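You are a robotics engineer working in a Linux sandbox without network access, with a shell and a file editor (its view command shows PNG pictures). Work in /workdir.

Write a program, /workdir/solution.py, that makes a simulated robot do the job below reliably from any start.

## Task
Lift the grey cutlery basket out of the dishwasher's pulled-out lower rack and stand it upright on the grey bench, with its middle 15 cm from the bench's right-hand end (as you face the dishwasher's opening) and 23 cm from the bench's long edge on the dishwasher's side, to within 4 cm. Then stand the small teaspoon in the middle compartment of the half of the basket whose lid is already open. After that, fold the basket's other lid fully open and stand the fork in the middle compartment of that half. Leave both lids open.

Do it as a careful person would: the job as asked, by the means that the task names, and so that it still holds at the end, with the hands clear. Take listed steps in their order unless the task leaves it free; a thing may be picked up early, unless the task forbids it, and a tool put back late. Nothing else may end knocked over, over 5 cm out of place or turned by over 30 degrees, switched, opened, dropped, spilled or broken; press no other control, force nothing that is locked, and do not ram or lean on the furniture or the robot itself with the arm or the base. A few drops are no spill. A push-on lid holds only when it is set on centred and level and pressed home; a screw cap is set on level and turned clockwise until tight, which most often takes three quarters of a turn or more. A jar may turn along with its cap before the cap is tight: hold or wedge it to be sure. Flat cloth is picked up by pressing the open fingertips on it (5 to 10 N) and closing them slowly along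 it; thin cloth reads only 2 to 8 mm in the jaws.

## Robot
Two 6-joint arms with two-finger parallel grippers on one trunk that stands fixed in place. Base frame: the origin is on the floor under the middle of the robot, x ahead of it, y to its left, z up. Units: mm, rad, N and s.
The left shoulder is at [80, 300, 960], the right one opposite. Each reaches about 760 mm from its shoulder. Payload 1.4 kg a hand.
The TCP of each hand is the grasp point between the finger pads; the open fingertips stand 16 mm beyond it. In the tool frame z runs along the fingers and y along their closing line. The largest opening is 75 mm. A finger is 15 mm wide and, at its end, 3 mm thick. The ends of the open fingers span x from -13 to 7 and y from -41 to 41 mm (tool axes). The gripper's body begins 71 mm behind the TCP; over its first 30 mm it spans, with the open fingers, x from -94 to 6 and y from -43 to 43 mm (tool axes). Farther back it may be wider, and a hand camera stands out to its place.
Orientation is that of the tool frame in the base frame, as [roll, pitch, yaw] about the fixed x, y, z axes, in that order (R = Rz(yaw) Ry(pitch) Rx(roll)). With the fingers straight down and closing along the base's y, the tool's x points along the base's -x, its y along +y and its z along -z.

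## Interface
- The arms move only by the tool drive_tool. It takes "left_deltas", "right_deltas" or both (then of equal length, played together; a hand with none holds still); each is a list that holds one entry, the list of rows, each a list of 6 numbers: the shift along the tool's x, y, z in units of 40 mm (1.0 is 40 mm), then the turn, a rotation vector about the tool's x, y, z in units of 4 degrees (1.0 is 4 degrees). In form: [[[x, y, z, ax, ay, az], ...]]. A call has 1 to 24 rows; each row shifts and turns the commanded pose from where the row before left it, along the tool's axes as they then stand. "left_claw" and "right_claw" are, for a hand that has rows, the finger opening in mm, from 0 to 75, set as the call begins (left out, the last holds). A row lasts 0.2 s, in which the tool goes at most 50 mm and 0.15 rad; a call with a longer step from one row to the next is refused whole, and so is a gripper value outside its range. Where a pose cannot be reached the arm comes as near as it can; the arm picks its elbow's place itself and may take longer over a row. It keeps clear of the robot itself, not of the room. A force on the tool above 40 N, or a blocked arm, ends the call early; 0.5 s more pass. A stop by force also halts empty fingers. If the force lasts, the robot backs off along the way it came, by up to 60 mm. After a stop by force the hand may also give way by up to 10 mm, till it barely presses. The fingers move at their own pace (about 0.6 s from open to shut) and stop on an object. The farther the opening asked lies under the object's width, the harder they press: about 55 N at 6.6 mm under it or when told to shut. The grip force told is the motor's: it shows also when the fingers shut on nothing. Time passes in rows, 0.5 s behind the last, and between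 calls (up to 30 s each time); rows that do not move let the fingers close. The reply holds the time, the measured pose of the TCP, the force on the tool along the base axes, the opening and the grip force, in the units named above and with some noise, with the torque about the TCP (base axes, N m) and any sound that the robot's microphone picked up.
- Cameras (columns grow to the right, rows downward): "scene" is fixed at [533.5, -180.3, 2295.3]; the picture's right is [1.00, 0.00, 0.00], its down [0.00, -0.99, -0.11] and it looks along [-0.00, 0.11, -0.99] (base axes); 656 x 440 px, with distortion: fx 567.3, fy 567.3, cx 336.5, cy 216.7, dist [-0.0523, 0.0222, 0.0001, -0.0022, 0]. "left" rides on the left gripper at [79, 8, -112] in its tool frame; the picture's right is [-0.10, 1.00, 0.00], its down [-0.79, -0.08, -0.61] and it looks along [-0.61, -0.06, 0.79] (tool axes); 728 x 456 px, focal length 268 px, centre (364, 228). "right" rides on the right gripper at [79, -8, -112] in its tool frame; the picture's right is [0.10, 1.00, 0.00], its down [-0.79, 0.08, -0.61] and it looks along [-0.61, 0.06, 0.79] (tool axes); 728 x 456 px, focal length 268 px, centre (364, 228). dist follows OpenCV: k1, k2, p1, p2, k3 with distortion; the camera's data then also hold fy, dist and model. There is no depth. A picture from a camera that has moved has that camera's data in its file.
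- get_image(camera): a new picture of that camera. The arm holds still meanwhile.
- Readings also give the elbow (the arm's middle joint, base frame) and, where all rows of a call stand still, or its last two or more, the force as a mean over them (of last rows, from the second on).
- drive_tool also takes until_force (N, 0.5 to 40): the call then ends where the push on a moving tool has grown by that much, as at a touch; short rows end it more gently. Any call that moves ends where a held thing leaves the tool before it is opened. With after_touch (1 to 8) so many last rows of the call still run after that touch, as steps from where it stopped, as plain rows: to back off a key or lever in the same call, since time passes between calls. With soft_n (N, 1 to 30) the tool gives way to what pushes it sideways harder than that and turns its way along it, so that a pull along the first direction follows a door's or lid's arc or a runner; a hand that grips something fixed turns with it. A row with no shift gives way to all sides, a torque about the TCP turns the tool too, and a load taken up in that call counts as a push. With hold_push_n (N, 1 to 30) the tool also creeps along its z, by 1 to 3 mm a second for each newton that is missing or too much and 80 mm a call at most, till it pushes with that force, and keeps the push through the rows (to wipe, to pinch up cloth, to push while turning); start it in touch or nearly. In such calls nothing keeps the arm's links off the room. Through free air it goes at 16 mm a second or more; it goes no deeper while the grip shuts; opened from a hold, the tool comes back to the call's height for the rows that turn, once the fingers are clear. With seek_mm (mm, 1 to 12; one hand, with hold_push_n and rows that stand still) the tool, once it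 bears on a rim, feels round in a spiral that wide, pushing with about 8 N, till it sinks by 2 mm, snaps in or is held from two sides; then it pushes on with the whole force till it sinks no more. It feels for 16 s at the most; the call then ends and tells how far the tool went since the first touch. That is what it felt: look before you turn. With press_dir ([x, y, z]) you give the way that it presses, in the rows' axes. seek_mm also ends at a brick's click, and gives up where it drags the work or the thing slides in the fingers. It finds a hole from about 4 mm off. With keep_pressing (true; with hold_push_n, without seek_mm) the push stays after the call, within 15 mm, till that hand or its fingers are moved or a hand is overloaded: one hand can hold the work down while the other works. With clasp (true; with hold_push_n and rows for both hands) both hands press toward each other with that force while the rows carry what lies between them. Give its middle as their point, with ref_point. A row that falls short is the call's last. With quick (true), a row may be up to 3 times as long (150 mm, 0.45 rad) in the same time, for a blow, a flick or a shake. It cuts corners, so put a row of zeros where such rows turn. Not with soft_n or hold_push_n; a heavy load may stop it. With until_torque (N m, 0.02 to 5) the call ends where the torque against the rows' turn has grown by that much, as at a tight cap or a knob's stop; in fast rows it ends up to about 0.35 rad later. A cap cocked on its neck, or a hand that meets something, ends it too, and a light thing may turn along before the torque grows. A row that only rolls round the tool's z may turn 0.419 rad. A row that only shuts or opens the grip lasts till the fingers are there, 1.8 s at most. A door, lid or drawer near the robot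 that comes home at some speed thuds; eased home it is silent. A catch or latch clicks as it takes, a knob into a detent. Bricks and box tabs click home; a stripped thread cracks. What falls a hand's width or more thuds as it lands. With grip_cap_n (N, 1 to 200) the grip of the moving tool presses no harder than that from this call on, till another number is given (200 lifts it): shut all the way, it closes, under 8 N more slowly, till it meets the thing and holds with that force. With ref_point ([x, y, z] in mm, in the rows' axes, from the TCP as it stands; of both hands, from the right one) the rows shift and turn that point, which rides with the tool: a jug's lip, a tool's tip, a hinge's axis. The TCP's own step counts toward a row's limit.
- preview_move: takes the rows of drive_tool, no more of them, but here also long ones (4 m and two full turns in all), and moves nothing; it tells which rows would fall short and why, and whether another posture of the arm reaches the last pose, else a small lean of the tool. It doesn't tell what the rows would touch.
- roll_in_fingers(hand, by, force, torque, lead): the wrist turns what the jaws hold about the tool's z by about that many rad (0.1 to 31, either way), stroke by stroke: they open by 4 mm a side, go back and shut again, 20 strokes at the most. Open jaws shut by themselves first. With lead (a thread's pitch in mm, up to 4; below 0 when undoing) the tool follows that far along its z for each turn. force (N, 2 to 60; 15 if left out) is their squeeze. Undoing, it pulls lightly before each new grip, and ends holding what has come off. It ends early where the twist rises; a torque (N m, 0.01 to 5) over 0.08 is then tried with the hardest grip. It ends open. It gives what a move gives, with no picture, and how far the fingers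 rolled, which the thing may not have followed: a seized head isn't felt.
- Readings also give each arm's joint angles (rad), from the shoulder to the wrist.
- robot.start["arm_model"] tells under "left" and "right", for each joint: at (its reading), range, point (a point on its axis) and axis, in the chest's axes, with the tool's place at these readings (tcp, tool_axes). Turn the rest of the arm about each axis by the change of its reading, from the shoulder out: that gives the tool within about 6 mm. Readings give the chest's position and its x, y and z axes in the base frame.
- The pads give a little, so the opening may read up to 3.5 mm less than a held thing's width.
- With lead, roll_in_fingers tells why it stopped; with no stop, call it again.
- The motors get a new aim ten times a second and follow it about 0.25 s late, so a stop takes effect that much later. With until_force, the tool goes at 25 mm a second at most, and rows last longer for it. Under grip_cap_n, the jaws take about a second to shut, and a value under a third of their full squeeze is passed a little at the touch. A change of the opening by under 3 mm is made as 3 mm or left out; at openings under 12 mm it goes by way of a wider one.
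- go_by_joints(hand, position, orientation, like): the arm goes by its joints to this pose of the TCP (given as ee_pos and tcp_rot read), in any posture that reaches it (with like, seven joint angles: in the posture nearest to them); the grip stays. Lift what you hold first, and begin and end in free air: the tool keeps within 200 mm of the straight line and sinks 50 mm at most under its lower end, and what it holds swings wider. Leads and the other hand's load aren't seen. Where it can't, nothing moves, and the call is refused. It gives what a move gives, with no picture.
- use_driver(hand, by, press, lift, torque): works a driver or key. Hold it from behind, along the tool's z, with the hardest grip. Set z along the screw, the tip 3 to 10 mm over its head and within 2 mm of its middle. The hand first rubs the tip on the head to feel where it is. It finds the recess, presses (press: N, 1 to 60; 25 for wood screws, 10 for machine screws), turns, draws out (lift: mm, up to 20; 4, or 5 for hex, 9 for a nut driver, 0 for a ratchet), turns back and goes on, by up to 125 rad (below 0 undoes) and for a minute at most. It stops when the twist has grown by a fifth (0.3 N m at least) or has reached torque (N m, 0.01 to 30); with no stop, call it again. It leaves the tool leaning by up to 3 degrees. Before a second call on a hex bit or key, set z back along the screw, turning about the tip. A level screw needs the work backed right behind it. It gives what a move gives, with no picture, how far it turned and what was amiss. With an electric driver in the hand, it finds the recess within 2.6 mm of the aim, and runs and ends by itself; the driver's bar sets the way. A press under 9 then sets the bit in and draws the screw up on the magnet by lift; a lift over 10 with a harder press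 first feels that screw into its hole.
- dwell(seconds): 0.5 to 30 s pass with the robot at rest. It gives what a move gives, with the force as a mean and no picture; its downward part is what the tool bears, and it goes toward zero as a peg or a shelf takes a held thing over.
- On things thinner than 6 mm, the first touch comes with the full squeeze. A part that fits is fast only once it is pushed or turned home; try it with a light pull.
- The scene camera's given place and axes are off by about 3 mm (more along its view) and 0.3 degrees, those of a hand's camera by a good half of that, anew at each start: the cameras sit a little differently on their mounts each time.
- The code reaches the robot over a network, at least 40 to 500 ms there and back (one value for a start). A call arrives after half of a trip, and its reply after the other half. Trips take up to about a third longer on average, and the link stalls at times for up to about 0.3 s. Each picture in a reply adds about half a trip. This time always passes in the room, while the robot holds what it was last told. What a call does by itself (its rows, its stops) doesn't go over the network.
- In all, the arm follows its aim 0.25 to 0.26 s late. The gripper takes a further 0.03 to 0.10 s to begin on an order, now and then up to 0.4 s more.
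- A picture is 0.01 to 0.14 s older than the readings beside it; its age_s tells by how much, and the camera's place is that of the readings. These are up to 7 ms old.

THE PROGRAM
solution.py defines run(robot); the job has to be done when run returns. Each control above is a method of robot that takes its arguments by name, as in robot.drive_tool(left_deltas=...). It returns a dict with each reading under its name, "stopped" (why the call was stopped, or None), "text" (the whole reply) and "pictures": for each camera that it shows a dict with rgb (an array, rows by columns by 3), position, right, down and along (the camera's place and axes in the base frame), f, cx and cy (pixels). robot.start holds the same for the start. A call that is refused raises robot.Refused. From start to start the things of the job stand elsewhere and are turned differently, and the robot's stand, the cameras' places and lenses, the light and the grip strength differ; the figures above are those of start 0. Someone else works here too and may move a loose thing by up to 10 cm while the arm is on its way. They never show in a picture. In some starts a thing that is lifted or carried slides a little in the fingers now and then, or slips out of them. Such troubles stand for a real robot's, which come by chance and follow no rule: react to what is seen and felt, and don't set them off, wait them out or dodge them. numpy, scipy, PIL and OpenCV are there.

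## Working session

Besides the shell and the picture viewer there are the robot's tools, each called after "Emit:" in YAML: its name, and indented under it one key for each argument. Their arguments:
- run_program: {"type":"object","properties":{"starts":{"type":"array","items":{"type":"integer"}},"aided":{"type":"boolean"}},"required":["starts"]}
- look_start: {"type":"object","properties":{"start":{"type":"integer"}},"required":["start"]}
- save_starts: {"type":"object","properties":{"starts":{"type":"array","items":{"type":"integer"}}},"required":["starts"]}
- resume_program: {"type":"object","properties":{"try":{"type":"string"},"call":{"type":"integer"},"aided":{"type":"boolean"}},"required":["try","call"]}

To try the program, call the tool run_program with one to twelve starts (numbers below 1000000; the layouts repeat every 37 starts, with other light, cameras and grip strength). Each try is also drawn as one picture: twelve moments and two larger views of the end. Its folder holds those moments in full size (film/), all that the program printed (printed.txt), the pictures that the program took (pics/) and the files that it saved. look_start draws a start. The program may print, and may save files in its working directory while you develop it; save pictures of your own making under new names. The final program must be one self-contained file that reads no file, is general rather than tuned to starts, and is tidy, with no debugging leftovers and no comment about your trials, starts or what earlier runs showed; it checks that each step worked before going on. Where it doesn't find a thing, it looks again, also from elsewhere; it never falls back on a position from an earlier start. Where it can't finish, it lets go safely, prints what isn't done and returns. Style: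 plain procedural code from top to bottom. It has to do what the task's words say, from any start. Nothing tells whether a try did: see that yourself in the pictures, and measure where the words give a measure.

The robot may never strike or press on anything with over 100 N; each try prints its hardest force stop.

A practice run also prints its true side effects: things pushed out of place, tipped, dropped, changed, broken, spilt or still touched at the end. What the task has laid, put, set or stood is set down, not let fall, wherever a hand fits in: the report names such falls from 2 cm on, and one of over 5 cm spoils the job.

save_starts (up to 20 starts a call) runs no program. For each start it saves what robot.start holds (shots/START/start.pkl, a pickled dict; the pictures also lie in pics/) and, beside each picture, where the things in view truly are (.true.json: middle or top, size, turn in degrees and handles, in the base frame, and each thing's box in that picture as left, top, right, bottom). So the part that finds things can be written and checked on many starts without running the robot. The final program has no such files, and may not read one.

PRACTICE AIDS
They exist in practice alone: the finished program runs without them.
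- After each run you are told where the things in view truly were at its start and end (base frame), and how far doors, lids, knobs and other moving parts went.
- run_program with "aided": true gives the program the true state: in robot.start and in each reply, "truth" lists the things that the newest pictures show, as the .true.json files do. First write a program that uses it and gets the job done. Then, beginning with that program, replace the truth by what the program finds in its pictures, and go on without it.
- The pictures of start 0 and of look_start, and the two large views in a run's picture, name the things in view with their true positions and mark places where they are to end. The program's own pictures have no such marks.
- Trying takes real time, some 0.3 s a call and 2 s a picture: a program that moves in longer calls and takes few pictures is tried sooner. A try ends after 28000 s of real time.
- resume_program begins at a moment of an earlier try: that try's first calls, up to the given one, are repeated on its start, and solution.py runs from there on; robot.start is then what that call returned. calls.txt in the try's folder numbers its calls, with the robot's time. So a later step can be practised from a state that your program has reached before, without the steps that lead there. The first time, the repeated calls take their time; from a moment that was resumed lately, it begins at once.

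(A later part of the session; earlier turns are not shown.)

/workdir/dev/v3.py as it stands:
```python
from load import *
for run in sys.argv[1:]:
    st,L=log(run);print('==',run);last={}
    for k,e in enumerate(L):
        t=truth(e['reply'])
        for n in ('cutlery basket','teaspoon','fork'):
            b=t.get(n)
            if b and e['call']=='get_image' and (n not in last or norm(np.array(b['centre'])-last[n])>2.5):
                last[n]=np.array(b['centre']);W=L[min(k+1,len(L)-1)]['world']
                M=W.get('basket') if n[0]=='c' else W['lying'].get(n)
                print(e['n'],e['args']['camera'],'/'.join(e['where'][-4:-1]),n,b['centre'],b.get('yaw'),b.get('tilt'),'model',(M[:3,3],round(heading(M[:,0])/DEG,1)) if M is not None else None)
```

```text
Setback: the teaspoon is out of reach
   at call 237 t 643.8 ['stand_piece']
find teaspoon [ 274.5 -124.6  710. ] [('fork', np.float64(0.26), array([ 223., -270.])), ('teaspoon', np.float64(0.09), array([ 238., -133.]))]
find teaspoon [ 223.1 -270.4  708.4] [('fork', np.float64(0.11), array([ 242., -117.])), ('fork', np.float64(0.11), array([ 249., -187.])), ('fork', np.float64(0.09), array([ 309., -207.]))]
find teaspoon [272.4 163.3 710. ] [('fork', np.float64(0.6), array([260., 288.])), ('teaspoon', np.float64(0.5), array([436.,  51.])), ('teaspoon', np.float64(0.12), array([288., 375.])), ('teaspoon', np.float64(0.11), array([356.,  94.])), ('fork', np.float64(0.1), array([222., 180.])), ('teaspoon', np.float64(0.1), array([446.,  71.]))]
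basket off by [-5.7 15.5  0.1]
teaspoon options 12l64/-48 12l56/-48 10l74/-48 [-255.2 -255.2 -255.2]
relay teaspoon -14.343132019042969 left [362.3 208.4 710. ] -99.89999999999999 [-0.7  0.  -0.7] 0.0
Setback: the teaspoon is out of reach
   at call 247 t 691.9 ['stand_piece']
Traceback (most recent call last):
  File "solution.py", line 1914, in run
    try: _run(_Spy(robot))
         ~~~~^^^^^^^^^^^^^
  File "solution.py", line 1881, in run
    while steps and attempt(*steps[0][1:]):
                    ~~~~~~~^^^^^^^^^^^^^^^
  File "solution.py", line 1862, in attempt
    _note(trouble)  #D
    ~~~~~^^^^^^^^^
  File "solution.py", line 1911, in _note
    if not isinstance(trouble, (Setback, WORLD['robot'].Refused)) or _SEEN.count(_SEEN[-1]) >= 5: raise trouble
                                                                                                  ^^^^^^^^^^^^^
  File "solution.py", line 1858, in attempt
    step(*args)
    ~~~~^^^^^^^
  File "solution.py", line 1817, in stand_piece
    raise Setback('the %s is out of reach' % name)
<run_path>.Setback: the teaspoon is out of reach

start 3008: the program ran to its end; ended at 422 s after 244 calls; force stops 0; side effects: none; picture: runs/044_start3008/film.png
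truly, at the start (base frame, mm): cutlery basket middle [696.0, -286.0, 946.0], turned 165.0 degrees; loading bench top [1000.0, 35.0, 710.0], turned -180.0 degrees; teaspoon middle [474.0, 171.0, 717.0], turned 64.0 degrees; right basket lid middle [649.0, -274.0, 965.0], turned to -0.0 degrees (shut 0.0, open 86.0); fork middle [317.0, 237.0, 721.0], turned 13.0 degrees; steel dishwasher lower rack middle [710.0, -342.0, 880.0], slid to 525.0 (shut 0.0, open 525.0); left basket lid middle [710.0, -290.0, 1001.0], turned to 86.0 degrees (shut 0.0, open 86.0); steel dishwasher door middle [717.0, -316.0, 764.0], turned to 90.0 degrees (shut 0.0, open 90.0)
truly, at the end (base frame, mm): cutlery basket middle [337.0, -88.0, 819.0], turned -104.0 degrees; loading bench top [1000.0, 35.0, 710.0], turned -180.0 degrees; teaspoon middle [342.0, -49.0, 780.0], turned 60.0 degrees; basket middle left well top [346.0, -50.0, 713.0], turned -104.0 degrees; right basket lid middle [333.0, -102.0, 874.0], turned to 86.0 degrees (shut 0.0, open 86.0); fork middle [331.0, -125.0, 809.0], turned -108.0 degrees; left basket lid middle [340.0, -73.0, 874.0], turned to 86.0 degrees (shut 0.0, open 86.0)
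truly, parts that move: right basket lid turns from 0 (shut) to 86 (open) degrees: -0 at the start, -0 to 86 on the way, 86 at the end; steel dishwasher lower rack slides from 0 (shut) to 525 (open) mm: 525 at the start, 525 to 525 on the way, 525 at the end; left basket lid turns from 0 (shut) to 86 (open) degrees: 86 at the start, 81.2 to 86 on the way, 86 at the end; steel dishwasher door turns from 0 (shut) to 90 (open) degrees: 90 at the start, 90 to 90 on the way, 90 at the end; steel dishwasher tablet cover slides from 0 (shut) to 66 (open) mm: 66 at the start, 66 to 66 on the way, 66 at the end; steel dishwasher cover release key slides from 0 (shut) to 2 (open) mm: -0 at the start, -0 to -0 on the way, -0 at the end
7  917.7] err [ 0.3 -0.2  0.8] [ 0.3 -0.2  0.3] F [-1.8, -2.5, 2.3] open 0.0
basket off by [2.6 8.9 0.1]
basket seen [ 0.8 -5.4 -1.3] [  72.  -104.4   24. ]
lid 1 90.25 0.567479 [247.1  17.5 307. ]
basket off by [2.2 9.  0.1]
fork options 14r64/-56 13r56/-72 13r64/-72 13r56/-56 13r74/-56 10r56/-72u 10r56/-56u 10r48/-56u 10r64/-56u 10r48/-72u [-42.  -62.1 -46.1 -60.6 -22.6 -38.9 -35.4 -41.8 -52.5 -41.9]
relay fork 32.34148853468366 left [408.2 146.  710. ] -4.900000000000002 [-0.1  0.  -1. ] 0.0
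fork seen [311.6 232.9 708.7] 12.800718475557854
fork tracked [308.8 233.6 709. ] 13.246501637170955 0.4638251163566904
159 touch l t 296.1 p [283.  227.8 725.4] err [-0.7  0.2  5.2] [-0.2 -0.   0.1] F [-1.3, -0.3, 7.2] open 49.9
sits [-27.    2.9  16.3] [-25.7   0.   17.2] 8.1
in hand 0.69 [ 2.7  1.4 -0. ] [-0.4  0.1  0.8]
basket off by [2.5 9.  0.1]
fork options 14r64/-56 13r56/-72 13r64/-72 13r74/-56 13r56/-56 10r56/-72u 10r56/-56u 10r48/-56u 10r64/-56u 10r48/-72u [30.   8.8 22.6 25.4 24.7  5.7 21.6 15.1 24.9 -0.8]
fork seen [414.2 156.9 715.6] -5.0019538306059
fork tracked [411.7 154.4 718.3] -5.587523730842559 0.22845992653386557
202 touch r t 359.1 p [352.9 161.7 733.4] err [1.3 1.4 6.3] [ 0.5 -0.1 -0.1] F [-2.2, -5.6, 3.8] open 49.6
sits [-58.4   2.8  15. ] [-60.3   0.   18.8] 9.6
in hand 0.65 [ 6.  -1.7  0.3] [-0.2 -0.  -0.7]
basket seen [ 3.4 -5.6 -0.9] [ 70.1 -47.7  23. ]
in hand 0.61 [-3.1  0.5 -0.9] [0.  0.2 0.4]
basket seen [-1.1  1.9 -2.5] [  66.4 -113.    24. ]
standing 13.4879150390625 [ 62.9  -0.6 169.7] 0
basket seen [-2.1 -4.4  0.8] [  62.1 -135.9   22. ]
221 foot [ 53.5  -2.  135.5] r t 385.1 p [ 322.9 -148.1 1004.4] err [ 0.1 -0.1  1.3] [0.3 0.1 0. ] F [2.5, -1.7, -1.5] open 9.6
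223 foot [53.7 -0.3 99.2] r t 387.4 p [ 322.9 -147.5  968.1] err [0.1 0.5 0. ] [-0.2 -0.4  0.2] F [-2.9, 0.0, -0.3] open 9.6
224 foot [54.2 -0.9 59.2] r t 388.9 p [ 322.6 -147.6  928.2] err [-0.2  0.4  0. ] [-0.2 -0.2  0.1] F [0.5, -2.1, 3.1] open 9.6
225 foot [54.1 -0.6 24.2] r t 390.3 p [ 322.2 -147.7  893.1] err [-0.6  0.2  0. ] [-0.2 -0.4  0.1] F [0.3, -1.1, 3.0] open 9.6
231 touch [46.9  2.1  6.5] 26 r t 395.2 p [ 324.3 -144.9  875.2] err [1.6 3.  6.1] [ 1.1 -1.2  1. ] F [-0.4, -1.7, 4.1] open 9.6
basket off by [2.7 9.1 0.1]
basket seen [ 2.  -5.3 -0.7] [ 74.5 -49.7  24. ]
lid 1 85.0 0.47948962 [218.8   3.  339.2]
basket off by [2.4 9.1 0.1]
basket seen [-5.  -7.2  1.6] [79.9 -2.3 24. ]
lid -1 91.75 0.7342005 [-264.6   20.2  341.9]
basket off by [2.3 9.1 0.1]
Done.

start 3009: the program ran to its end; ended at 500 s after 246 calls; force stops 0; side effects: none; picture: runs/044_start3009/film.png
truly, at the start (base frame, mm): cutlery basket middle [746.0, -286.0, 946.0], turned 165.0 degrees; loading bench top [1050.0, 35.0, 710.0], turned -180.0 degrees; teaspoon middle [393.0, 112.0, 717.0], turned 73.0 degrees; right basket lid middle [699.0, -274.0, 965.0], turned to -0.0 degrees (shut 0.0, open 86.0); fork middle [332.0, 281.0, 721.0], turned -153.0 degrees; basket middle right well top [709.0, -276.0, 840.0], turned 165.0 degrees; steel dishwasher lower rack middle [760.0, -342.0, 880.0], slid to 525.0 (shut 0.0, open 525.0); left basket lid middle [760.0, -290.0, 1001.0], turned to 86.0 degrees (shut 0.0, open 86.0); steel dishwasher door middle [767.0, -316.0, 764.0], turned to 90.0 degrees (shut 0.0, open 90.0)
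truly, at the end (base frame, mm): cutlery basket middle [382.0, -85.0, 819.0], turned -105.0 degrees; loading bench top [1050.0, 35.0, 710.0], turned -180.0 degrees; teaspoon middle [396.0, -48.0, 780.0], turned 71.0 degrees; basket middle left well top [393.0, -47.0, 713.0], turned -105.0 degrees; right basket lid middle [379.0, -99.0, 874.0], turned to 86.0 degrees (shut 0.0, open 86.0); fork middle [371.0, -119.0, 809.0], turned -94.0 degrees; left basket lid middle [386.0, -71.0, 874.0], turned to 86.0 degrees (shut 0.0, open 86.0)
truly, parts that move: right basket lid turns from 0 (shut) to 86 (open) degrees: -0 at the start, -0 to 86 on the way, 86 at the end; steel dishwasher lower rack slides from 0 (shut) to 525 (open) mm: 525 at the start, 525 to 525 on the way, 525 at the end; left basket lid turns from 0 (shut) to 86 (open) degrees: 86 at the start, 84.5 to 86 on the way, 86 at the end; steel dishwasher door turns from 0 (shut) to 90 (open) degrees: 90 at the start, 90 to 90 on the way, 90 at the end; steel dishwasher tablet cover slides from 0 (shut) to 66 (open) mm: 66 at the start, 66 to 66 on the way, 66 at the end; steel dishwasher cover release key slides from 0 (shut) to 2 (open) mm: -0 at the start, -0 to -0 on the way, -0 at the end
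-3. ] [ 0.1  0.7 -0.3] F [-0.6, -1.8, -2.7] open 0.0
basket off by [-1.5 18.   0.1]
basket seen [ 7.  -0.8 -3.2] [  76.7 -112.1   24. ]
lid 1 87.25 0.58088624 [253.9 -28.5 324.2]
basket off by [-1.7 18.   0.1]
fork options 14r56/-72 14r56/-56 13r64/-72 13r64/-56 13r74/-56 10r48/-72u 10r48/-56u 10r64/-56u 10r56/-72u 10r56/-56u [-255.2 -255.2 -255.2 -255.2 -255.2 -255.2 -255.2 -255.2 -255.2 -255.2]
relay fork 36.0 left [349.9 269.2 710. ] 59.89999999999999 [ 0.  0. -1.] 0.0
fork seen [325.  272.3 710.3] -153.28887426721997
fork tracked [325.3 280.3 708.6] -153.01806624304618 0.38927643124274935
172 touch l t 360.5 p [372.3 304.3 719.9] err [-0.3 -0.1  5.2] [ 0.3  0.1 -0. ] F [-2.6, -0.8, 6.1] open 49.5
sits [-52.8  -1.2  11. ] [-53.   0.  16.] 9.4
in hand 0.43 [ 0.3 -0.1  0. ] [ 0.3 -0.1 -0.5]
basket off by [-1.6 18.   0.1]
fork options 14r56/-72 14r56/-56 13r64/-72 13r64/-56 13r74/-56 10r48/-72u 10r48/-56u 10r64/-56u 10r56/-72u 10r56/-56u [-252.9 -253.4 -252.4 -252.8 -252.7   30.    30.    21.3   30.    30. ]
fork seen [353.8 264.1 722.7] 60.17248580966105
fork tracked [354.8 260.8 720.4] 60.033547272428436 0.24893755182180918
210 touch r t 426.4 p [312.6 189.5 732.7] err [ 0.2  2.3 19.7] [0.7 0.3 0.1] F [-6.0, -11.5, 13.8] open 49.9
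sits [-72.3   1.   12.4] [-84.9   0.   14.6] 10.5
in hand 0.0 [0. 0. 0.] [0. 0. 0.]
basket seen [ 9.5 -1.3 -2.1] [ 80.5 -56.1  24. ]
in hand 0.0 [ 0. -0.  0.] [-0. -0. -0.]
basket seen [-4.7  1.3  3.6] [ 86.1 -90.   24. ]
standing 10.46405029296875 [ 57.4   4.8 189.9] 0
basket seen [-1.9 -0.2  2.2] [  81.7 -107.6   24. ]
225 foot [ 58.4   1.6 133.9] r t 455.1 p [ 373.7 -140.2 1027.3] err [-0.1  0.   1.5] [-0.1  0.2  0. ] F [-1.4, -0.7, -2.5] open 10.5
227 foot [58.3  2.4 96.5] r t 457.9 p [ 374.1 -141.   989.9] err [ 0.3 -0.8 -0.9] [ 0.2  0.1 -0. ] F [2.7, 0.1, -0.2] open 10.5
228 foot [57.6  2.3 57. ] r t 459.6 p [ 373.8 -140.2  950.4] err [ 0.   0.  -0.4] [ 0.1 -0.   0.3] F [-0.2, -0.2, 1.3] open 10.5
229 foot [57.9  1.9 22.4] r t 461.3 p [ 373.3 -140.4  915.8] err [-0.5 -0.2 -0. ] [ 0.1 -0.   0.3] F [-1.1, 0.5, 0.6] open 10.5
233 touch [51.4  1.8 13.2] 26 r t 465.6 p [ 373.9 -138.8  906.5] err [0.1 1.5 6.7] [ 1.6 -0.3  0.3] F [0.3, 0.1, 2.7] open 10.5
basket off by [-1.6 18.2  0.1]
basket seen [ 8.4  0.4 -2.1] [ 79.8 -52.5  24. ]
lid 1 85.75 0.4185 [226.9  -4.6 339.7]
basket off by [-1.5 18.1  0.1]
basket seen [-5.1 -0.1 -4.4] [82.3 -6.6 24. ]
lid -1 89.5 0.7963245 [-256.1   22.6  351.1]
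basket off by [-1.4 18.1  0.1]
Done.

start 3010: the program ran to its end; ended at 446 s after 132 calls; force stops 0; side effects: none; picture: runs/044_start3010/film.png
truly, at the start (base frame, mm): cutlery basket middle [696.0, -286.0, 946.0], turned 165.0 degrees; loading bench top [1000.0, 35.0, 710.0], turned -180.0 degrees; teaspoon middle [599.0, 150.0, 717.0], turned 82.0 degrees; right basket lid middle [649.0, -274.0, 965.0], turned to -0.0 degrees (shut 0.0, open 86.0); fork middle [289.0, 130.0, 721.0], turned -168.0 degrees; steel dishwasher lower rack middle [710.0, -342.0, 880.0], slid to 525.0 (shut 0.0, open 525.0); left basket lid middle [710.0, -290.0, 1001.0], turned to 86.0 degrees (shut 0.0, open 86.0); steel dishwasher door middle [717.0, -316.0, 764.0], turned to 90.0 degrees (shut 0.0, open 90.0)
truly, at the end (base frame, mm): cutlery basket middle [330.0, -96.0, 819.0], turned -104.0 degrees; loading bench top [1000.0, 35.0, 710.0], turned -180.0 degrees; teaspoon middle [556.0, 77.0, 717.0], turned 81.0 degrees; basket middle left well top [339.0, -58.0, 713.0], turned -104.0 degrees; right basket lid middle [318.0, -144.0, 838.0], turned to -0.0 degrees (shut 0.0, open 86.0); fork middle [289.0, 130.0, 721.0], turned -168.0 degrees; left basket lid middle [333.0, -82.0, 874.0], turned to 86.0 degrees (shut 0.0, open 86.0)
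truly, parts that move: right basket lid turns from 0 (shut) to 86 (open) degrees: -0 at the start, -0 to -0 on the way, -0 at the end; steel dishwasher lower rack slides from 0 (shut) to 525 (open) mm: 525 at the start, 525 to 525 on the way, 525 at the end; left basket lid turns from 0 (shut) to 86 (open) degrees: 86 at the start, 83.5 to 86 on the way, 86 at the end; steel dishwasher door turns from 0 (shut) to 90 (open) degrees: 90 at the start, 90 to 90 on the way, 90 at the end; steel dishwasher tablet cover slides from 0 (shut) to 66 (open) mm: 66 at the start, 66 to 66 on the way, 66 at the end; steel dishwasher cover release key slides from 0 (shut) to 2 (open) mm: -0 at the start, -0 to -0 on the way, -0 at the end
t off by [-2.2  6.5  0.2]
teaspoon options 12l64/-48 12l56/-48 10l74/-48 [-255.2 -255.2 -255.2]
relay teaspoon -20.04241943359375 left [438.2 267.7 710. ] -75.00000000000003 [-0.4  0.  -0.9] 0.0
Setback: the teaspoon is out of reach
   at call 114 t 358.4 ['stand_piece']
find teaspoon [196.6  97.7 710. ] [('fork', np.float64(0.24), array([289., 125.])), ('fork', np.float64(0.09), array([188., 130.]))]
find teaspoon [556.   78.7 710. ] [('teaspoon', np.float64(0.22), array([558.,  78.])), ('fork', np.float64(0.11), array([360., 139.])), ('teaspoon', np.float64(0.1), array([529.,  86.]))]
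find teaspoon [558.5  78.4 698.6] [('teaspoon', np.float64(0.31), array([558.,  77.])), ('teaspoon', np.float64(0.18), array([537.,  86.])), ('fork', np.float64(0.13), array([362., 144.]))]
basket off by [-1.   6.6  0.2]
teaspoon options 12l64/-48 12l56/-48 10l74/-48 [-255.2 -255.2 -255.2]
relay teaspoon -19.029876708984375 left [393.2 267.7 710. ] -80.00000000000003 [-0.6  0.  -0.8] 0.0
Setback: the teaspoon is out of reach
   at call 124 t 405.1 ['stand_piece']
find teaspoon [198.2  99.6 710. ] [('fork', np.float64(0.25), array([289., 125.])), ('teaspoon', np.float64(0.17), array([195.,  95.])), ('teaspoon', np.float64(0.16), array([194., 125.]))]
find teaspoon [553.8  78.4 710. ] [('teaspoon', np.float64(0.29), array([558.,  78.])), ('fork', np.float64(0.14), array([357., 141.]))]
basket off by [-1.7  6.5  0.3]
teaspoon options 12l64/-48 12l56/-48 10l74/-48 [-255.2 -255.2 -255.2]
relay teaspoon -18.491363525390625 left [423.2 252.7 710. ] -80.00000000000003 [-0.4  0.  -0.9] 0.0
Setback: the teaspoon is out of reach
   at call 132 t 445.9 ['stand_piece']
Traceback (most recent call last):
  File "solution.py", line 1914, in run
    try: _run(_Spy(robot))
         ~~~~^^^^^^^^^^^^^
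  File "solution.py", line 1881, in run
    while steps and attempt(*steps[0][1:]):
                    ~~~~~~~^^^^^^^^^^^^^^^
  File "solution.py", line 1862, in attempt
    _note(trouble)  #D
    ~~~~~^^^^^^^^^
  File "solution.py", line 1911, in _note
    if not isinstance(trouble, (Setback, WORLD['robot'].Refused)) or _SEEN.count(_SEEN[-1]) >= 5: raise trouble
                                                                                                  ^^^^^^^^^^^^^
  File "solution.py", line 1858, in attempt
    step(*args)
    ~~~~^^^^^^^
  File "solution.py", line 1817, in stand_piece
    raise Setback('the %s is out of reach' % name)
<run_path>.Setback: the teaspoon is out of reach

start 3019: the program ran to its end; ended at 679 s after 419 calls; force stops 0; side effects: none; picture: runs/044_start3019/film.png
truly, at the start (base frame, mm): cutlery basket middle [361.0, -695.0, 946.0], turned 120.0 degrees; loading bench top [803.0, -682.0, 710.0], turned 135.0 degrees; teaspoon middle [562.0, -62.0, 717.0], turned 178.0 degrees; right basket lid middle [336.0, -653.0, 965.0], turned to -0.0 degrees (shut 0.0, open 86.0); fork middle [373.0, -83.0, 721.0], turned 131.0 degrees; left basket lid middle [368.0, -707.0, 1001.0], turned to 86.0 degrees (shut 0.0, open 86.0); steel dishwasher lower rack middle [331.0, -744.0, 880.0], slid to 524.6 (shut 0.0, open 525.0); steel dishwasher door middle [354.0, -731.0, 764.0], turned to 90.0 degrees (shut 0.0, open 90.0); steel dishwasher tablet cover middle [552.0, -584.0, 814.0], slid to 66.0 (shut 0.0, open 66.0)
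truly, at the end (base frame, mm): cutlery basket middle [252.0, -283.0, 819.0], turned 0.0 degrees; loading bench top [803.0, -682.0, 710.0], turned 135.0 degrees; teaspoon middle [214.0, -281.0, 776.0], turned -96.0 degrees; basket middle left well top [213.0, -283.0, 713.0], turned 0.0 degrees; right basket lid middle [267.0, -283.0, 874.0], turned to 86.0 degrees (shut 0.0, open 86.0); fork middle [309.0, -257.0, 808.0], turned -96.0 degrees; left basket lid middle [237.0, -283.0, 874.0], turned to 86.0 degrees (shut 0.0, open 86.0)
truly, parts that move: right basket lid turns from 0 (shut) to 86 (open) degrees: -0 at the start, -0 to 86 on the way, 86 at the end; left basket lid turns from 0 (shut) to 86 (open) degrees: 86 at the start, 85 to 86 on the way, 86 at the end; steel dishwasher lower rack slides from 0 (shut) to 525 (open) mm: 524.6 at the start, 524.6 to 525 on the way, 525 at the end; steel dishwasher door turns from 0 (shut) to 90 (open) degrees: 90 at the start, 90 to 90 on the way, 90 at the end; steel dishwasher tablet cover slides from 0 (shut) to 66 (open) mm: 66 at the start, 66 to 66 on the way, 66 at the end; steel dishwasher cover release key slides from 0 (shut) to 2 (open) mm: -0 at the start, -0 to -0 on the way, -0 at the end
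  3.3] [ 99.3 -80.2  20. ]
lid 1 0.25 0.78580654 [ 79.6 178.5 344.1]
lid plan 5.103848278113992 left [-35.1 -44.7  -4.3] -0.9281274573607105
lid shift 0.09476336 [-14.4  -3.1  -7.8] [2.6 1.4 7.5]
eye over lid [208.2  82.2 -95.2]
299 swept l t 483.6 p [ 269.4 -274.9  901.1] err [-1.   0.3 -9.4] [0.9 0.9 0. ] F [5.1, -5.6, -2.4] open 0.0
basket off by [18.9 24.5  0. ]
basket seen [-14.1  -7.8   3.1] [ 93.8 -15.6  24. ]
lid 1 86.5 0.60647136 [116.1 136.2 375.7]
basket off by [19.  24.2  0. ]
fork options 14l64/-56 14l56/-56 9l74/-72 [-255.2 -255.2 -255.2]
relay fork 36.0 left [388.4 -45.5 710. ] -130.20000000000002 [-0.4  0.  -0.9] 0.0
fork seen [363.8 -91.9 705.7] 130.20903840400925
fork tracked [360.5 -95.9 706.2] 132.4330137234108 0.14316767060319305
329 touch l t 544.8 p [ 396.2 -134.7  724.3] err [ 4.4 -4.7 16. ] [-0.7 -0.6 -0.1] F [-1.4, 2.9, 4.4] open 49.5
sits [-55.3   0.   18. ] [-46.3   0.   16.1] 9.6
in hand 0.35 [15.4 -0.2 -0.6] [-0.5  0.  -0.3]
basket off by [19.1 23.9  0. ]
fork options 14l64/-56 14l56/-56 9l74/-72 [30. 30. 30.]
fork seen [376.6 -57.1 704.5] -129.6644672986037
fork tracked [376.5 -53.7 704.2] -128.87337164012905 0.2182812019946022
374 touch l t 608.4 p [415.8  -7.4 721.3] err [ 1.4 -0.7  8.4] [-0.5 -0.2 -0.2] F [-7.1, 2.3, 3.5] open 50.2
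sits [-60.9   3.   17.2] [-60.3   0.   18.8] 9.2
in hand 0.49 [ 0.9 -0.1 -0.1] [ 0.1 -0.1 -0.2]
basket seen [-13.   -7.3   8.6] [  80.6 -104.    22. ]
in hand 0.43 [-1.8 -0.4 -0.3] [ 0.   0.1 -0.7]
basket seen [ 4.   4.5 -7.4] [93.4 -5.3 16. ]
standing 13.769500732421875 [ 57.1  30.2 161.5] 0
390 foot [ 52.1   1.1 132.5] l t 632.1 p [ 296.6 -254.9 1001.4] err [0.3 0.7 0.1] [-0.1 -0.1  0.1] F [-7.7, 7.4, -2.2] open 9.2
392 foot [52.2  1.4 97.3] l t 634.4 p [ 296.7 -255.4  966.4] err [0.5 0.2 0.1] [ 0.1 -0.1 -0.1] F [1.2, -1.8, 1.0] open 9.2
393 foot [51.7  1.8 58.4] l t 635.9 p [ 296.4 -255.4  927.5] err [0.2 0.2 1.2] [ 0.2 -0.  -0.1] F [0.5, -1.0, 0.9] open 9.2
394 foot [51.1  2.5 23.1] l t 637.4 p [ 295.9 -254.9  892.3] err [-0.3  0.7  1. ] [ 0.2 -0.  -0.1] F [-0.9, 1.4, 2.5] open 9.2
403 touch [52.2 -4.2 -2.5] 26 l t 645.2 p [ 296.3 -257.6  865.9] err [ 0.  -2.  10.6] [-1.3 -0.3 -0.1] F [-1.7, 2.3, 4.3] open 9.2
basket off by [19.1 23.9  0. ]
basket seen [-10.4  -4.5  -0. ] [87.1 53.4 24. ]
lid 1 88.0 0.6857108 [134.2 143.  311.7]
basket off by [19.  24.5  0. ]
basket seen [  9.1  -4.1 -14.1] [ 73.5 -99.8  24. ]
lid -1 88.0 0.5509422 [-218.9    6.9  356.6]
basket off by [18.7 24.1  0. ]
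Done.
```

```bash
cd /workdir && cut -c1-260 runs/044_start3002/printed.txt | head -70
```

```text
find teaspoon [508.4 196.2 710. ] [('teaspoon', np.float64(0.48), array([509., 193.])), ('fork', np.float64(0.47), array([323., 305.])), ('fork', np.float64(0.1), array([502., 150.]))]
basket off by [ 362.1 -183.   127. ]
stand [331.1 -86.8 710. ] -105.1 worth 21.467075668470198 21.467075668470198 10
carry right [-57.   0.   0.] 1.0 6.0 [331.1 -86.8 710. ] -105.1 23.13861083984375
room for fork 36.0 36.0 274.5628
room for teaspoon 30.204940795898438 30.204940795898438 204.09154
basket seen [ 5.  -2.   1.3] [ 71.2 -77.3  24. ]
lid 1 1.0 0.79283607 [305.2 -39.  272.8]
lid shift 0.41304612 [-0.6  1.1 -1.7] [1.8 1.2 1.3]
eye over lid [152. -84.  78.]
21 lifted r t 62.1 p [ 699.1 -288.6 1216.3] err [  4.6   1.1 -33.6] [-0.3  5.6  0.6] F [-9.9, 0.7, -8.3] open 13.2
24 foot miss [ -8.   -5.7 207.5] r t 74.6 p [ 337.   -72.9 1129.6] err [  1.7  -1.9 -11.2] [-1.1  2.6 -0.5] F [0.4, 0.2, -0.3] open 13.2
held miss [-3.4 -0.6  0. ] 0.2386058638813252
26 foot miss [ -8.   -4.6 191.1] r t 76.0 p [ 340.3  -71.9 1113.1] err [  1.6  -1.4 -10.9] [-0.9  2.5 -0.5] F [-0.4, -1.8, -0.7] open 13.2
27 foot miss [ -9.3  -4.8 131.5] r t 77.7 p [ 339.   -72.2 1053.6] err [  0.3  -1.6 -10.2] [-0.9  2.5 -0.5] F [1.1, -0.6, 2.1] open 13.2
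held miss [ 0.  -0.4  0. ] 0.0274914194239196
29 foot miss [-9.3 -5.2 76.1] r t 79.6 p [338.5 -72.1 998.2] err [-0.2 -1.9 -9.9] [-0.9  2.4 -0.5] F [-2.1, -2.0, 1.3] open 13.2
30 foot miss [-9.4 -4.7 30.3] r t 81.1 p [338.8 -71.7 952.4] err [  0.1  -1.5 -10.4] [-0.9  2.5 -0.5] F [-0.7, -1.8, 0.1] open 13.2
39 touch r t 89.1 p [338.5 -71.4 929.9] err [-0.2 -1.3  3. ] [ 0.7  1.6 -0.1] F [-3.3, -1.3, 7.8] open 13.2
40 righted r t 91.0 p [334.7 -91.8 927. ] err [2.  0.3 7.5] [1.4 1.4 0.4] F [1.6, 2.2, 5.3] open 13.2
42 let go r t 93.6 p [334.6 -91.7 926.3] err [-0.2  0.1 -0.8] [0.3 0.5 0.1] F [-1.1, 0.9, 2.2] open 36.3
basket off by [-3.5 13.6  0. ]
basket off by [-3.5 13.6  0. ]
basket seen [-4.5 -7.5 -2.2] [75.4  5.6 24. ]
lid -1 91.0 0.78513634 [-253.6   13.3  310.8]
basket off by [-3.6 13.5  0. ]
teaspoon options 12l64/-48 12l56/-48 10l74/-48 [-255.2 -255.2 -255.2]
relay teaspoon 30.204940795898438 left [484.  174.7 710. ] -110.19999999999999 [-0.4  0.  -0.9] 0.0
teaspoon seen [506.6 191.2 705.2] 137.09336616908706
teaspoon tracked [505.5 192.8 702.7] 136.93083931448263 0.4061332262817876
64 touch l t 143.4 p [516.9 183.2 724. ] err [0.2 0.8 7.2] [0. 0. 0.] F [-1.4, 0.7, 6.2] open 49.8
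sits [-17.4  -1.2  21.3] [-15.3   0.   16.1] 6.0
in hand 0.52 [ 1.9  0.3 -2.1] [-0.2  0.3 -0.3]
basket off by [-3.5 13.5  0. ]
teaspoon options 12l64/-48 12l56/-48 10l74/-48 [30.  27.3 30. ]
teaspoon seen [481.4 171.6 700.5] -109.5261952525878
teaspoon tracked [480.3 176.5 701.1] -110.57350273197008 0.13851330041643983
99 touch l t 194.5 p [498.8 226.3 723.1] err [0.1 0.8 5.3] [-0.1  0.5  0.1] F [-10.9, -1.8, 5.7] open 50.1
sits [-53.2  -1.2  22.2] [-52.3   0.   18.8] 7.8
in hand 0.58 [3.  2.4 0.2] [ 0.1 -0.1  3.3]
basket seen [-4.5 -7.9 -0.3] [74.2 -4.3 24. ]
in hand 0.34 [1.5 0.2 0.4] [ 0.1 -0.1  0.1]
basket seen [ 3.4 -3.3  0.7] [72.4 65.9 24. ]
standing 12.701127052307129 [-54.3  -8.6 139.4] 0
Setback: the left arm was stopped in row 1 (left hand): the held thing left the tool; the commanded pose is now the measured one
   at call 114 t 217.7 ['stand_piece', 'put_in_basket', 'poise_piece', 'glide', 'settle', 'drive']
find teaspoon [ 413.7 -246.2  710. ] [('fork', np.float64(0.2), array([ 414., -239.])), ('fork', np.float64(0.19), array([ 295., -219.])), ('fork', np.float64(0.17), array([ 410., -320.])), ('teaspoon', np.float64(0.16), array([ 420., -293.])), ('teaspoon', np
find teaspoon [ 414.  -239.2  712.3] [('fork', np.float64(0.23), array([ 284., -193.])), ('fork', np.float64(0.21), array([ 421., -238.])), ('teaspoon', np.float64(0.15), array([ 234., -202.])), ('teaspoon', np.float64(0.1), array([ 340., -292.]))]
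find teaspoon [ 283.6 -193.4  710.8] [('fork', np.float64(0.17), array([ 276., -197.])), ('fork', np.float64(0.15), array([ 204., -254.])), ('fork', np.float64(0.15), array([ 367., -220.]))]
find teaspoon [211.3 358.1 710. ] [('fork', np.float64(0.42), array([306., 312.])), ('teaspoon', np.float64(0.15), array([206., 343.])), ('fork', np.float64(0.1), array([269., 285.])), ('fork', np.float64(0.1), array([405., 287.]))]
find teaspoon [ 269.8 -200.   710. ] [('fork', np.float64(0.16), array([ 365., -242.])), ('teaspoon', np.float64(0.16), array([ 249., -185.])), ('fork', np.float64(0.16), array([ 263., -319.])), ('fork', np.float64(0.15), array([ 403., -262.])), ('teaspoon', n
find teaspoon [273.8 115.4 710. ] [('teaspoon', np.float64(0.12), array([395., 279.])), ('fork', np.float64(0.09), array([414., 258.]))]
find teaspoon [503.8 114.6 710. ] [('teaspoon', np.float64(0.1), array([413., 277.]))]
find teaspoon [274.4 285.4 710. ] [('fork', np.float64(0.39), array([314., 307.])), ('fork', np.float64(0.17), array([279., 282.]))]
find teaspoon [504.4 284.6 710. ] [('fork', np.float64(0.45), array([323., 306.]))]
find teaspoon [273.2 -74.6 710. ] [('fork', np.float64(0.18), array([ 205., -226.])), ('fork', np.float64(0.16), array([ 257., -248.])), ('teaspoon', np.float64(0.13), array([ 227., -256.])), ('teaspoon', np.float64(0.11), array([441.,  15.]))]
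find teaspoon [503.2 -75.4 710. ] [('teaspoon', np.float64(0.09), array([469., -17.]))]
find teaspoon [ 272.5 -254.6  710. ] [('fork', np.float64(0.15), array([ 402., -296.])), ('teaspoon', np.float64(0.15), array([ 255., -173.])), ('fork', np.float64(0.15), array([ 359., -278.])), ('teaspoon', np.float64(0.14), array([ 325., -203.]))]
find teaspoon [ 502.5 -255.4  710. ] [('fork', np.float64(0.24), array([ 354., -321.])), ('fork', np.float64(0.24), array([ 339., -217.])), ('fork', np.float64(0.17), array([ 343., -295.]))]
find teaspoon [ 354.4 -320.7  716.3] [('fork', np.float64(0.13), array([ 411., -244.])), ('fork', np.float64(0.12), array([ 297., -215.])), ('teaspoon', np.float64(0.11), array([ 387., -247.])), ('teaspoon', np.float64(0.1), array([ 393., -218.])), ('fork', np
find teaspoon [ 420.1 -293.5  720.4] [('fork', np.float64(0.23), array([ 341., -213.])), ('teaspoon', np.float64(0.19), array([ 250., -187.])), ('teaspoon', np.float64(0.16), array([ 229., -220.])), ('fork', np.float64(0.14), array([ 398., -306.]))]
find teaspoon [ 340.7 -212.7  713. ] [('fork', np.float64(0.22), array([ 342., -206.])), ('fork', np.float64(0.19), array([ 384., -322.])), ('teaspoon', np.float64(0.19), array([ 247., -186.])), ('fork', np.float64(0.13), array([ 259., -262.])), ('teaspoon', n
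Setback: the teaspoon is not to be seen on the bench
   at call 157 t 375.0 ['stand_piece']
find teaspoon [ 410.5 -241.4  710. ] [('fork', np.float64(0.17), array([ 274., -202.])), ('teaspoon', np.float64(0.16), array([ 386., -223.])), ('teaspoon', np.float64(0.15), array([ 415., -255.])), ('teaspoon', np.float64(0.14), array([ 409., -278.])), ('teas
find teaspoon [214.5 354.8 710. ] [('fork', np.float64(0.44), array([308., 311.])), ('teaspoon', np.float64(0.18), array([208., 341.])), ('fork', np.float64(0.14), array([275., 284.])), ('fork', np.float64(0.1), array([208., 383.])), ('fork', np.float64(0.09),
find teaspoon [273.8 115.4 710. ] [('teaspoon', np.float64(0.14), array([393., 278.]))]
find teaspoon [503.8 114.6 710. ] []
find teaspoon [274.4 285.4 710. ] [('fork', np.float64(0.41), array([314., 308.])), ('fork', np.float64(0.14), array([281., 283.])), ('fork', np.float64(0.09), array([346., 320.])), ('fork', np.float64(0.08), array([423., 278.]))]
find teaspoon [504.4 284.6 710. ] [('teaspoon', np.float64(0.1), array([378., 334.]))]
```

```bash
cd /workdir && cut -c1-220 runs/044_start3007/printed.txt | head -70; python3 dev/v3.py 44:3007 | head -40
```

```text
find teaspoon [528.2 214.3 710. ] [('teaspoon', np.float64(0.53), array([530., 212.])), ('teaspoon', np.float64(0.09), array([446., 170.]))]
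find fork [259.6 291.8 710. ] [('fork', np.float64(0.57), array([259., 296.])), ('teaspoon', np.float64(0.15), array([285., 383.]))]
basket off by [ 359.3 -179.1  126.9]
stand [326.8 -38.6 710. ] -104.9 worth 20.04118838209547 20.04118838209547 10
carry right [-57.   0.   0.] 1.0 6.0 [326.8 -38.6 710. ] -104.9 23.02972412109375
room for teaspoon 36.0 36.0 165.68782
room for fork 36.0 36.0 130.83276
basket seen [6.4 0.2 2.8] [ 55.  -78.6  24. ]
lid 1 1.75 0.76189375 [303.7 -38.  271.9]
lid shift 0.40513986 [-1.2  4.8 -2.3] [1.9 1.3 1.4]
eye over lid [152.4 -81.1  77.4]
25 lifted r t 88.2 p [ 698.  -237.5 1216.6] err [  5.4   1.5 -34.2] [-0.2  4.9  0.7] F [-8.1, -0.6, -6.4] open 13.2
28 foot miss [ -6.   -4.4 209.6] r t 101.2 p [ 334.2  -22.6 1131.6] err [  3.2   0.2 -12.9] [-1.3  2.4 -0.5] F [3.2, -0.1, -0.4] open 13.2
held miss [-3.5 -9.9  0. ] -0.4503303623283741
30 foot miss [ -7.3  -6.3 190.7] r t 103.3 p [ 337.   -13.1 1112.4] err [  2.9  -0.4 -13.6] [-1.6  2.7 -0.6] F [0.3, -1.4, -0.2] open 13.2
31 foot miss [ -9.2  -6.3 131.4] r t 105.0 p [ 335.1  -13.3 1053.2] err [  0.9  -0.5 -13.6] [-1.6  2.6 -0.7] F [2.2, 0.1, -0.4] open 13.2
held miss [ 0.4  0.2 -0. ] 0.15393950720614005
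33 foot miss [-9.6 -7.5 75.9] r t 107.5 p [334.4 -14.6 997.6] err [  0.5  -1.5 -14. ] [-1.6  2.7 -0.7] F [1.3, -0.5, 0.2] open 13.2
34 foot miss [-9.4 -6.4 32.8] r t 109.0 p [334.  -13.8 954.6] err [  0.2  -0.7 -12.5] [-1.6  2.5 -0.5] F [0.9, 0.5, 0.6] open 13.2
44 touch r t 120.3 p [333.4 -13.1 930.6] err [-0.4 -0.   3.5] [ 0.8  1.4 -0.2] F [-1.5, -1.2, 5.9] open 13.2
45 righted r t 122.5 p [330.7 -32.9 928.2] err [2.7 2.2 8.3] [ 1.6  0.8 -0.2] F [-0.4, 2.6, 6.5] open 13.2
47 let go r t 125.5 p [331.  -32.5 928. ] err [ 0.3  0.4 -0.2] [ 0.4  0.4 -0.1] F [-0.7, -0.8, 2.2] open 36.3
basket off by [-5.7 16.   0.1]
basket off by [-5.9 16.   0.1]
basket seen [3.2 0.8 1.8] [79.   1.7 24. ]
lid -1 90.25 0.71856594 [-237.7  -25.8  340.5]
basket off by [-5.5 16.   0.1]
teaspoon options 12l64/-48 12l56/-48 10l74/-48 [-255.2 -255.2 -255.2]
relay teaspoon 36.0 left [497.2 253.7 710. ] -74.90000000000002 [-0.3  0.  -1. ] 0.0
teaspoon seen [528.6 208.3 712.6] -155.16288605901303
teaspoon tracked [522.4 210.5 711.5] -155.3140659315944 0.41107610873332695
79 touch l t 196.6 p [560.9 226.6 720.8] err [ 1.5 -0.9 10.9] [-0.2 -0.3 -0.2] F [-6.6, 1.2, 4.3] open 50.1
sits [-42.    1.2   9.4] [-40.7   0.   16.5] 7.1
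in hand 0.66 [2.7 2.  0.4] [-0.3  0.  -1.1]
basket off by [-5.5 16.   0.1]
teaspoon options 12l64/-48 12l56/-48 10l74/-48 [30. 30. 30.]
teaspoon seen [492.9 257.1 707.2] -73.2563315976603
teaspoon tracked [496.4 260.  707.8] -73.82420749147732 0.2982774276464947
125 touch l t 268.6 p [484.  309.6 720.4] err [ 2.1 -0.7  7.8] [-0.6 -0.6  0.1] F [-3.7, -0.9, 6.1] open 50.1
Setback: the left hand does not hold the teaspoon: it is 2.2 mm open
   at call 126 t 270.8 ['stand_piece', 'pick_up', 'take_hold', 'check_grip']
find teaspoon [489.4 249.6 710. ] [('teaspoon', np.float64(0.57), array([490., 249.])), ('fork', np.float64(0.12), array([465., 340.])), ('teaspoon', np.float64(0.1), array([499., 158.]))]
basket off by [-5.6 16.1  0.1]
teaspoon options 12l64/-48 12l56/-48 10l74/-48 [30. 30. 30.]
teaspoon seen [487.7 251.5 706.5] -80.37409611440697
teaspoon tracked [490.4 254.4 704.8] -79.72292062819083 0.4349487496459638
154 touch l t 334.4 p [483.4 309.7 719.7] err [ 2.8  1.6 10.1] [-0.3 -0.6  0.5] F [-5.4, -1.3, 4.5] open 50.5
Setback: the left hand does not hold the teaspoon: it is 2.7 mm open
   at call 155 t 336.4 ['stand_piece', 'pick_up', 'take_hold', 'check_grip']
find teaspoon [487.1 250.1 710. ] [('teaspoon', np.float64(0.48), array([488., 250.])), ('fork', np.float64(0.14), array([495., 128.]))]
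basket off by [-5.7 16.   0.1]
teaspoon options 12l64/-48 12l56/-48 10l74/-48 [30. 30. 30.]
teaspoon seen [485.1 251.5 706.8] -86.29742074478024
teaspoon tracked [484.2 255.4 708.6] -87.60281926817905 0.22354247476093303
180 touch l t 397.8 p [483.5 308.  720.2] err [1.5 0.4 6.8] [-0.2 -0.1  0. ] F [-6.8, -3.0, 5.4] open 49.8
sits [-52.9   2.4  11.6] [-52.3   0.   18.8] 7.1
in hand 0.52 [1.8 1.5 0.4] [-0.5 -0.1 -0.7]
Setback: the left arm was stopped in row 6 (left hand): the held thing left the tool; the commanded pose is now the measured one
   at call 186 t 412.3 ['stand_piece', 'put_in_basket', 'poise_piece', 'measure_basket', 'look_from', 'travel', 'drive']
find teaspoon [ 273.8 -125.2  710. ] [('fork', np.float64(0.22), array([ 390., -267.])), ('fork', np.float64(0.14), array([ 289., -269.])), ('fork', np.float64(0.13), array([ 344., -152.])), ('teaspoon', np.float64(0.12)
find teaspoon [ 390.5 -266.7  707.1] [('fork', np.float64(0.09), array([ 291., -138.]))]
find teaspoon [272.4 163.3 710. ] [('fork', np.float64(0.6), array([257., 288.])), ('teaspoon', np.float64(0.43), array([430.,  53.])), ('teaspoon', np.float64(0.13), array([221., 204.])), ('fork', np.float64(0.1), array
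basket off by [-5.5 15.5  0. ]
teaspoon options 12l64/-48 12l56/-48 10l74/-48 [-255.2 -255.2 -255.2]
relay teaspoon -3.0796432495117188 right [362.3 193.4 710. ] -179.9 [-0.4  0.  -0.9] -14.999999999999998
Setback: the teaspoon is out of reach
   at call 200 t 462.1 ['stand_piece']
find teaspoon [ 274.7 -125.2  710. ] [('fork', np.float64(0.12), array([ 266., -267.])), ('fork', np.float64(0.12), array([ 283., -168.])), ('teaspoon', np.float64(0.1), array([ 191., -141.]))]
find teaspoon [272.4 163.3 710. ] [('fork', np.float64(0.63), array([258., 289.])), ('teaspoon', np.float64(0.47), array([435.,  51.])), ('teaspoon', np.float64(0.12), array([221., 194.])), ('teaspoon', np.float64(0.12),
basket off by [-5.6 15.5  0. ]
== 44:3007
3 scene get_bearings/survey/look_from_above cutlery basket [696.0, -236.0, 946.0] 165.0 0 model (array([ 691.9, -235.8,  836.9]), np.float64(165.4))
3 scene get_bearings/survey/look_from_above teaspoon [532.0, 216.0, 717.0] -155.0 0 model None
3 scene get_bearings/survey/look_from_above fork [263.0, 296.0, 721.0] -104.0 0 model None
29 scene place_basket/set_basket_down/sight_held_basket cutlery basket [329.0, -38.0, 1025.0] -106.0 8 model (array([ 698.4, -240.4,  837.5]), np.float64(165.4))
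32 scene place_basket/set_basket_down/sight_held_basket cutlery basket [331.0, -30.0, 947.0] -106.0 8 model (array([ 698.4, -240.4,  837.5]), np.float64(165.4))
51 scene place_basket/find_basket/look_from_above cutlery basket [330.0, -40.0, 819.0] -105.0 0 model (array([327.1, -40.7, 710.1]), np.float64(-105.5))
86 left stand_piece/pick_up/sight_held_piece teaspoon [531.0, 213.0, 784.0] -156.0 3 model None
104 scene place_basket/find_basket/look_from_above teaspoon [498.0, 259.0, 717.0] -74.0 0 model (array([497.2, 253.7, 710. ]), np.float64(-74.9))
130 scene find_missing_pieces/find_piece/look_from_above teaspoon [494.0, 252.0, 715.0] -82.0 150 model None
159 scene find_missing_pieces/find_piece/look_from_above teaspoon [490.0, 253.0, 717.0] -87.0 13 model None
184 left stand_piece/pick_up/sight_held_piece teaspoon [490.0, 254.0, 785.0] -90.0 9 model None
190 scene find_missing_pieces/find_piece/look_from_above teaspoon [440.0, 58.0, 718.0] 154.0 176 model None
```

```bash
cd /workdir && cut -c1-220 runs/044_start3010/printed.txt | head -60; python3 dev/v3.py 44:3010 | head -40
```

```text
find teaspoon [598.6 150.6 710. ] [('teaspoon', np.float64(0.53), array([601., 147.]))]
find fork [289.8 130.3 710. ] [('fork', np.float64(0.48), array([288., 125.]))]
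basket off by [ 363.3 -182.5  127.1]
stand [331.2 -88.3 710. ] -104.9 worth 23.12933349609375 23.12933349609375 10
carry right [-57.   0.   0.] 1.0 6.0 [331.2 -88.3 710. ] -104.9 23.154052734375
room for teaspoon 9.5 9.5 172.34113
room for fork 36.0 36.0 81.9691
basket seen [ 3.8 -5.2  0.6] [ 52.  -88.1  24. ]
lid 1 0.25 0.7877439 [305.8 -39.1 273.5]
lid shift 0.44908184 [ 0.4  2.4 -1.9] [1.3 1.  1. ]
eye over lid [153.5 -80.7  80.7]
23 lifted r t 76.7 p [ 698.1 -288.5 1213.7] err [  4.5   2.2 -35.3] [-0.3  5.5  0.5] F [-4.6, -0.2, -5.3] open 13.0
26 foot miss [ -7.1  -3.7 207.4] r t 88.1 p [ 337.6  -72.5 1129.5] err [  2.2  -0.1 -10.8] [-1.   2.5 -0.5] F [0.1, -1.5, -0.7] open 13.0
held miss [-1.4 -3.3  0. ] -0.2750439159985526
28 foot miss [ -6.9  -3.4 190.9] r t 89.3 p [ 338.8  -70.4 1113.2] err [  2.1  -1.2 -10.5] [-0.6  2.4 -0.8] F [0.5, -1.7, -0.2] open 13.0
29 foot miss [ -8.2  -3.7 130.7] r t 90.9 p [ 337.7  -70.3 1052.9] err [  1.   -1.2 -10.5] [-0.7  2.4 -0.9] F [-0.5, -0.5, -0.4] open 13.0
held miss [ 1.2  4.6 -0. ] 0.361586091938795
31 foot miss [-8.1 -1.5 76.4] r t 92.5 p [337.2 -72.9 998.6] err [ 1.5  0.9 -9.7] [-0.7  2.5 -0.7] F [-0.5, 0.4, -1.1] open 13.0
32 foot miss [-8.8 -2.6 33.1] r t 94.0 p [336.4 -74.4 955.3] err [ 0.7 -0.6 -7.2] [-0.6  2.5 -0.7] F [0.1, 0.7, 1.3] open 13.0
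40 touch r t 100.5 p [335.6 -73.6 932.3] err [-0.1  0.3  1.8] [ 0.6  1.1 -0.1] F [-1.1, 0.1, 4.6] open 13.0
41 righted r t 102.3 p [331.6 -93.2 929.2] err [1.7 2.6 6.1] [1.2 0.8 0.4] F [1.9, 2.1, 5.2] open 13.2
43 let go r t 105.1 p [331.2 -92.  930.9] err [-0.4  1.2  1.7] [ 0.4 -0.1  0.3] F [-0.1, -0.6, -0.9] open 36.0
basket off by [-1.9  6.4  0.3]
basket off by [-1.4  6.6  0.2]
basket seen [-3.4 -4.6  1.1] [ 78.1 -14.6  24. ]
lid -1 91.75 0.7031331 [-242.8  -34.8  338.6]
basket off by [-1.5  6.5  0.2]
teaspoon options 12l64/-48 12l56/-48 10l74/-48 [-255.2 -255.2 -255.2]
relay teaspoon 9.5 left [438.2 267.7 710. ] -75.00000000000003 [-0.4  0.  -0.9] 14.999999999999998
teaspoon seen [601.  148.5 705.4] 81.12279062473642
teaspoon tracked [602.3 152.9 704.6] 83.69055825225215 0.018764984626895582
Setback: the teaspoon is not where it was
   at call 61 t 149.7 ['stand_piece', 'pick_up']
find teaspoon [198.   99.3 710. ] [('fork', np.float64(0.26), array([286., 123.]))]
find teaspoon [556.1  78.4 710. ] [('teaspoon', np.float64(0.34), array([556.,  74.])), ('fork', np.float64(0.11), array([358., 139.]))]
basket off by [-1.6  6.5  0.2]
teaspoon options 12l64/-48 12l56/-48 10l74/-48 [-255.2 -255.2 -255.2]
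relay teaspoon -18.10589599609375 left [438.2 267.7 710. ] -75.00000000000003 [-0.4  0.  -0.9] 0.0
Setback: the teaspoon is out of reach
   at call 72 t 187.4 ['stand_piece']
find teaspoon [197.1  96.9 710. ] [('fork', np.float64(0.24), array([287., 124.]))]
find teaspoon [553.5  78.6 710. ] [('teaspoon', np.float64(0.21), array([557.,  76.])), ('fork', np.float64(0.12), array([356., 137.])), ('teaspoon', np.float64(0.09), array([534.,  83.]))]
find teaspoon [556.6  75.6 703.7] [('teaspoon', np.float64(0.17), array([558.,  79.])), ('teaspoon', np.float64(0.12), array([535.,  85.])), ('fork', np.float64(0.1), array([361., 138.]))]
find teaspoon [ 429.8 -249.2  710. ] [('fork', np.float64(0.2), array([ 430., -233.])), ('fork', np.float64(0.19), array([ 380., -319.])), ('teaspoon', np.float64(0.14), array([ 370., -205.])), ('teaspoon', np.float64(0.
find teaspoon [273.2 117.7 710. ] [('fork', np.float64(0.4), array([285., 126.])), ('teaspoon', np.float64(0.18), array([194., 118.]))]
find teaspoon [503.2 117.7 710. ] [('fork', np.float64(0.43), array([289., 128.])), ('teaspoon', np.float64(0.28), array([555.,  75.]))]
basket off by [-1.7  6.5  0.2]
teaspoon options 12l64/-48 12l56/-48 10l74/-48 [-255.2 -255.2 -255.2]
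relay teaspoon -17.35400390625 left [438.2 267.7 710. ] -75.00000000000003 [-0.6  0.  -0.8] 0.0
Setback: the teaspoon is out of reach
   at call 93 t 272.6 ['stand_piece']
find teaspoon [197.8 100.6 710. ] [('fork', np.float64(0.28), array([288., 125.])), ('teaspoon', np.float64(0.18), array([198.,  96.])), ('fork', np.float64(0.09), array([196., 120.]))]
find teaspoon [556.3  78.5 710. ] [('teaspoon', np.float64(0.22), array([557.,  76.])), ('fork', np.float64(0.13), array([358., 139.])), ('teaspoon', np.float64(0.13), array([537.,  84.]))]
find teaspoon [557.1  75.5 709.6] [('teaspoon', np.float64(0.24), array([559.,  80.])), ('fork', np.float64(0.14), array([361., 141.])), ('teaspoon', np.float64(0.1), array([532.,  88.]))]
find teaspoon [ 405.6 -278.6  710. ] [('fork', np.float64(0.15), array([ 399., -318.])), ('fork', np.float64(0.14), array([ 342., -210.])), ('fork', np.float64(0.11), array([ 304., -241.]))]
find teaspoon [273.2 117.7 710. ] [('fork', np.float64(0.43), array([288., 127.])), ('teaspoon', np.float64(0.09), array([193.,  97.]))]
find teaspoon [503.2 117.7 710. ] [('fork', np.float64(0.4), array([291., 129.])), ('teaspoon', np.float64(0.27), array([559.,  77.])), ('teaspoon', np.float64(0.09), array([534.,  84.]))]
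basket off by [-2.2  6.5  0.2]
teaspoon options 12l64/-48 12l56/-48 10l74/-48 [-255.2 -255.2 -255.2]
relay teaspoon -20.04241943359375 left [438.2 267.7 710. ] -75.00000000000003 [-0.4  0.  -0.9] 0.0
== 44:3010
3 scene get_bearings/survey/look_from_above cutlery basket [696.0, -286.0, 946.0] 165.0 0 model (array([ 696.9, -284.6,  837. ]), np.float64(165.1))
3 scene get_bearings/survey/look_from_above teaspoon [599.0, 150.0, 717.0] 82.0 0 model None
3 scene get_bearings/survey/look_from_above fork [289.0, 130.0, 721.0] -168.0 0 model None
27 scene place_basket/set_basket_down/sight_held_basket cutlery basket [331.0, -86.0, 1025.0] -105.0 8 model (array([ 699.4, -292.2,  835.7]), np.float64(164.8))
30 scene place_basket/set_basket_down/sight_held_basket cutlery basket [333.0, -78.0, 947.0] -105.0 8 model (array([ 699.4, -292.2,  835.7]), np.float64(164.8))
47 scene place_basket/find_basket/look_from_above cutlery basket [330.0, -96.0, 819.0] -104.0 0 model (array([331.3, -95.8, 710.3]), np.float64(-104.0))
61 left attempt/stand_piece/pick_up teaspoon [556.0, 77.0, 717.0] 81.0 5 model None
```

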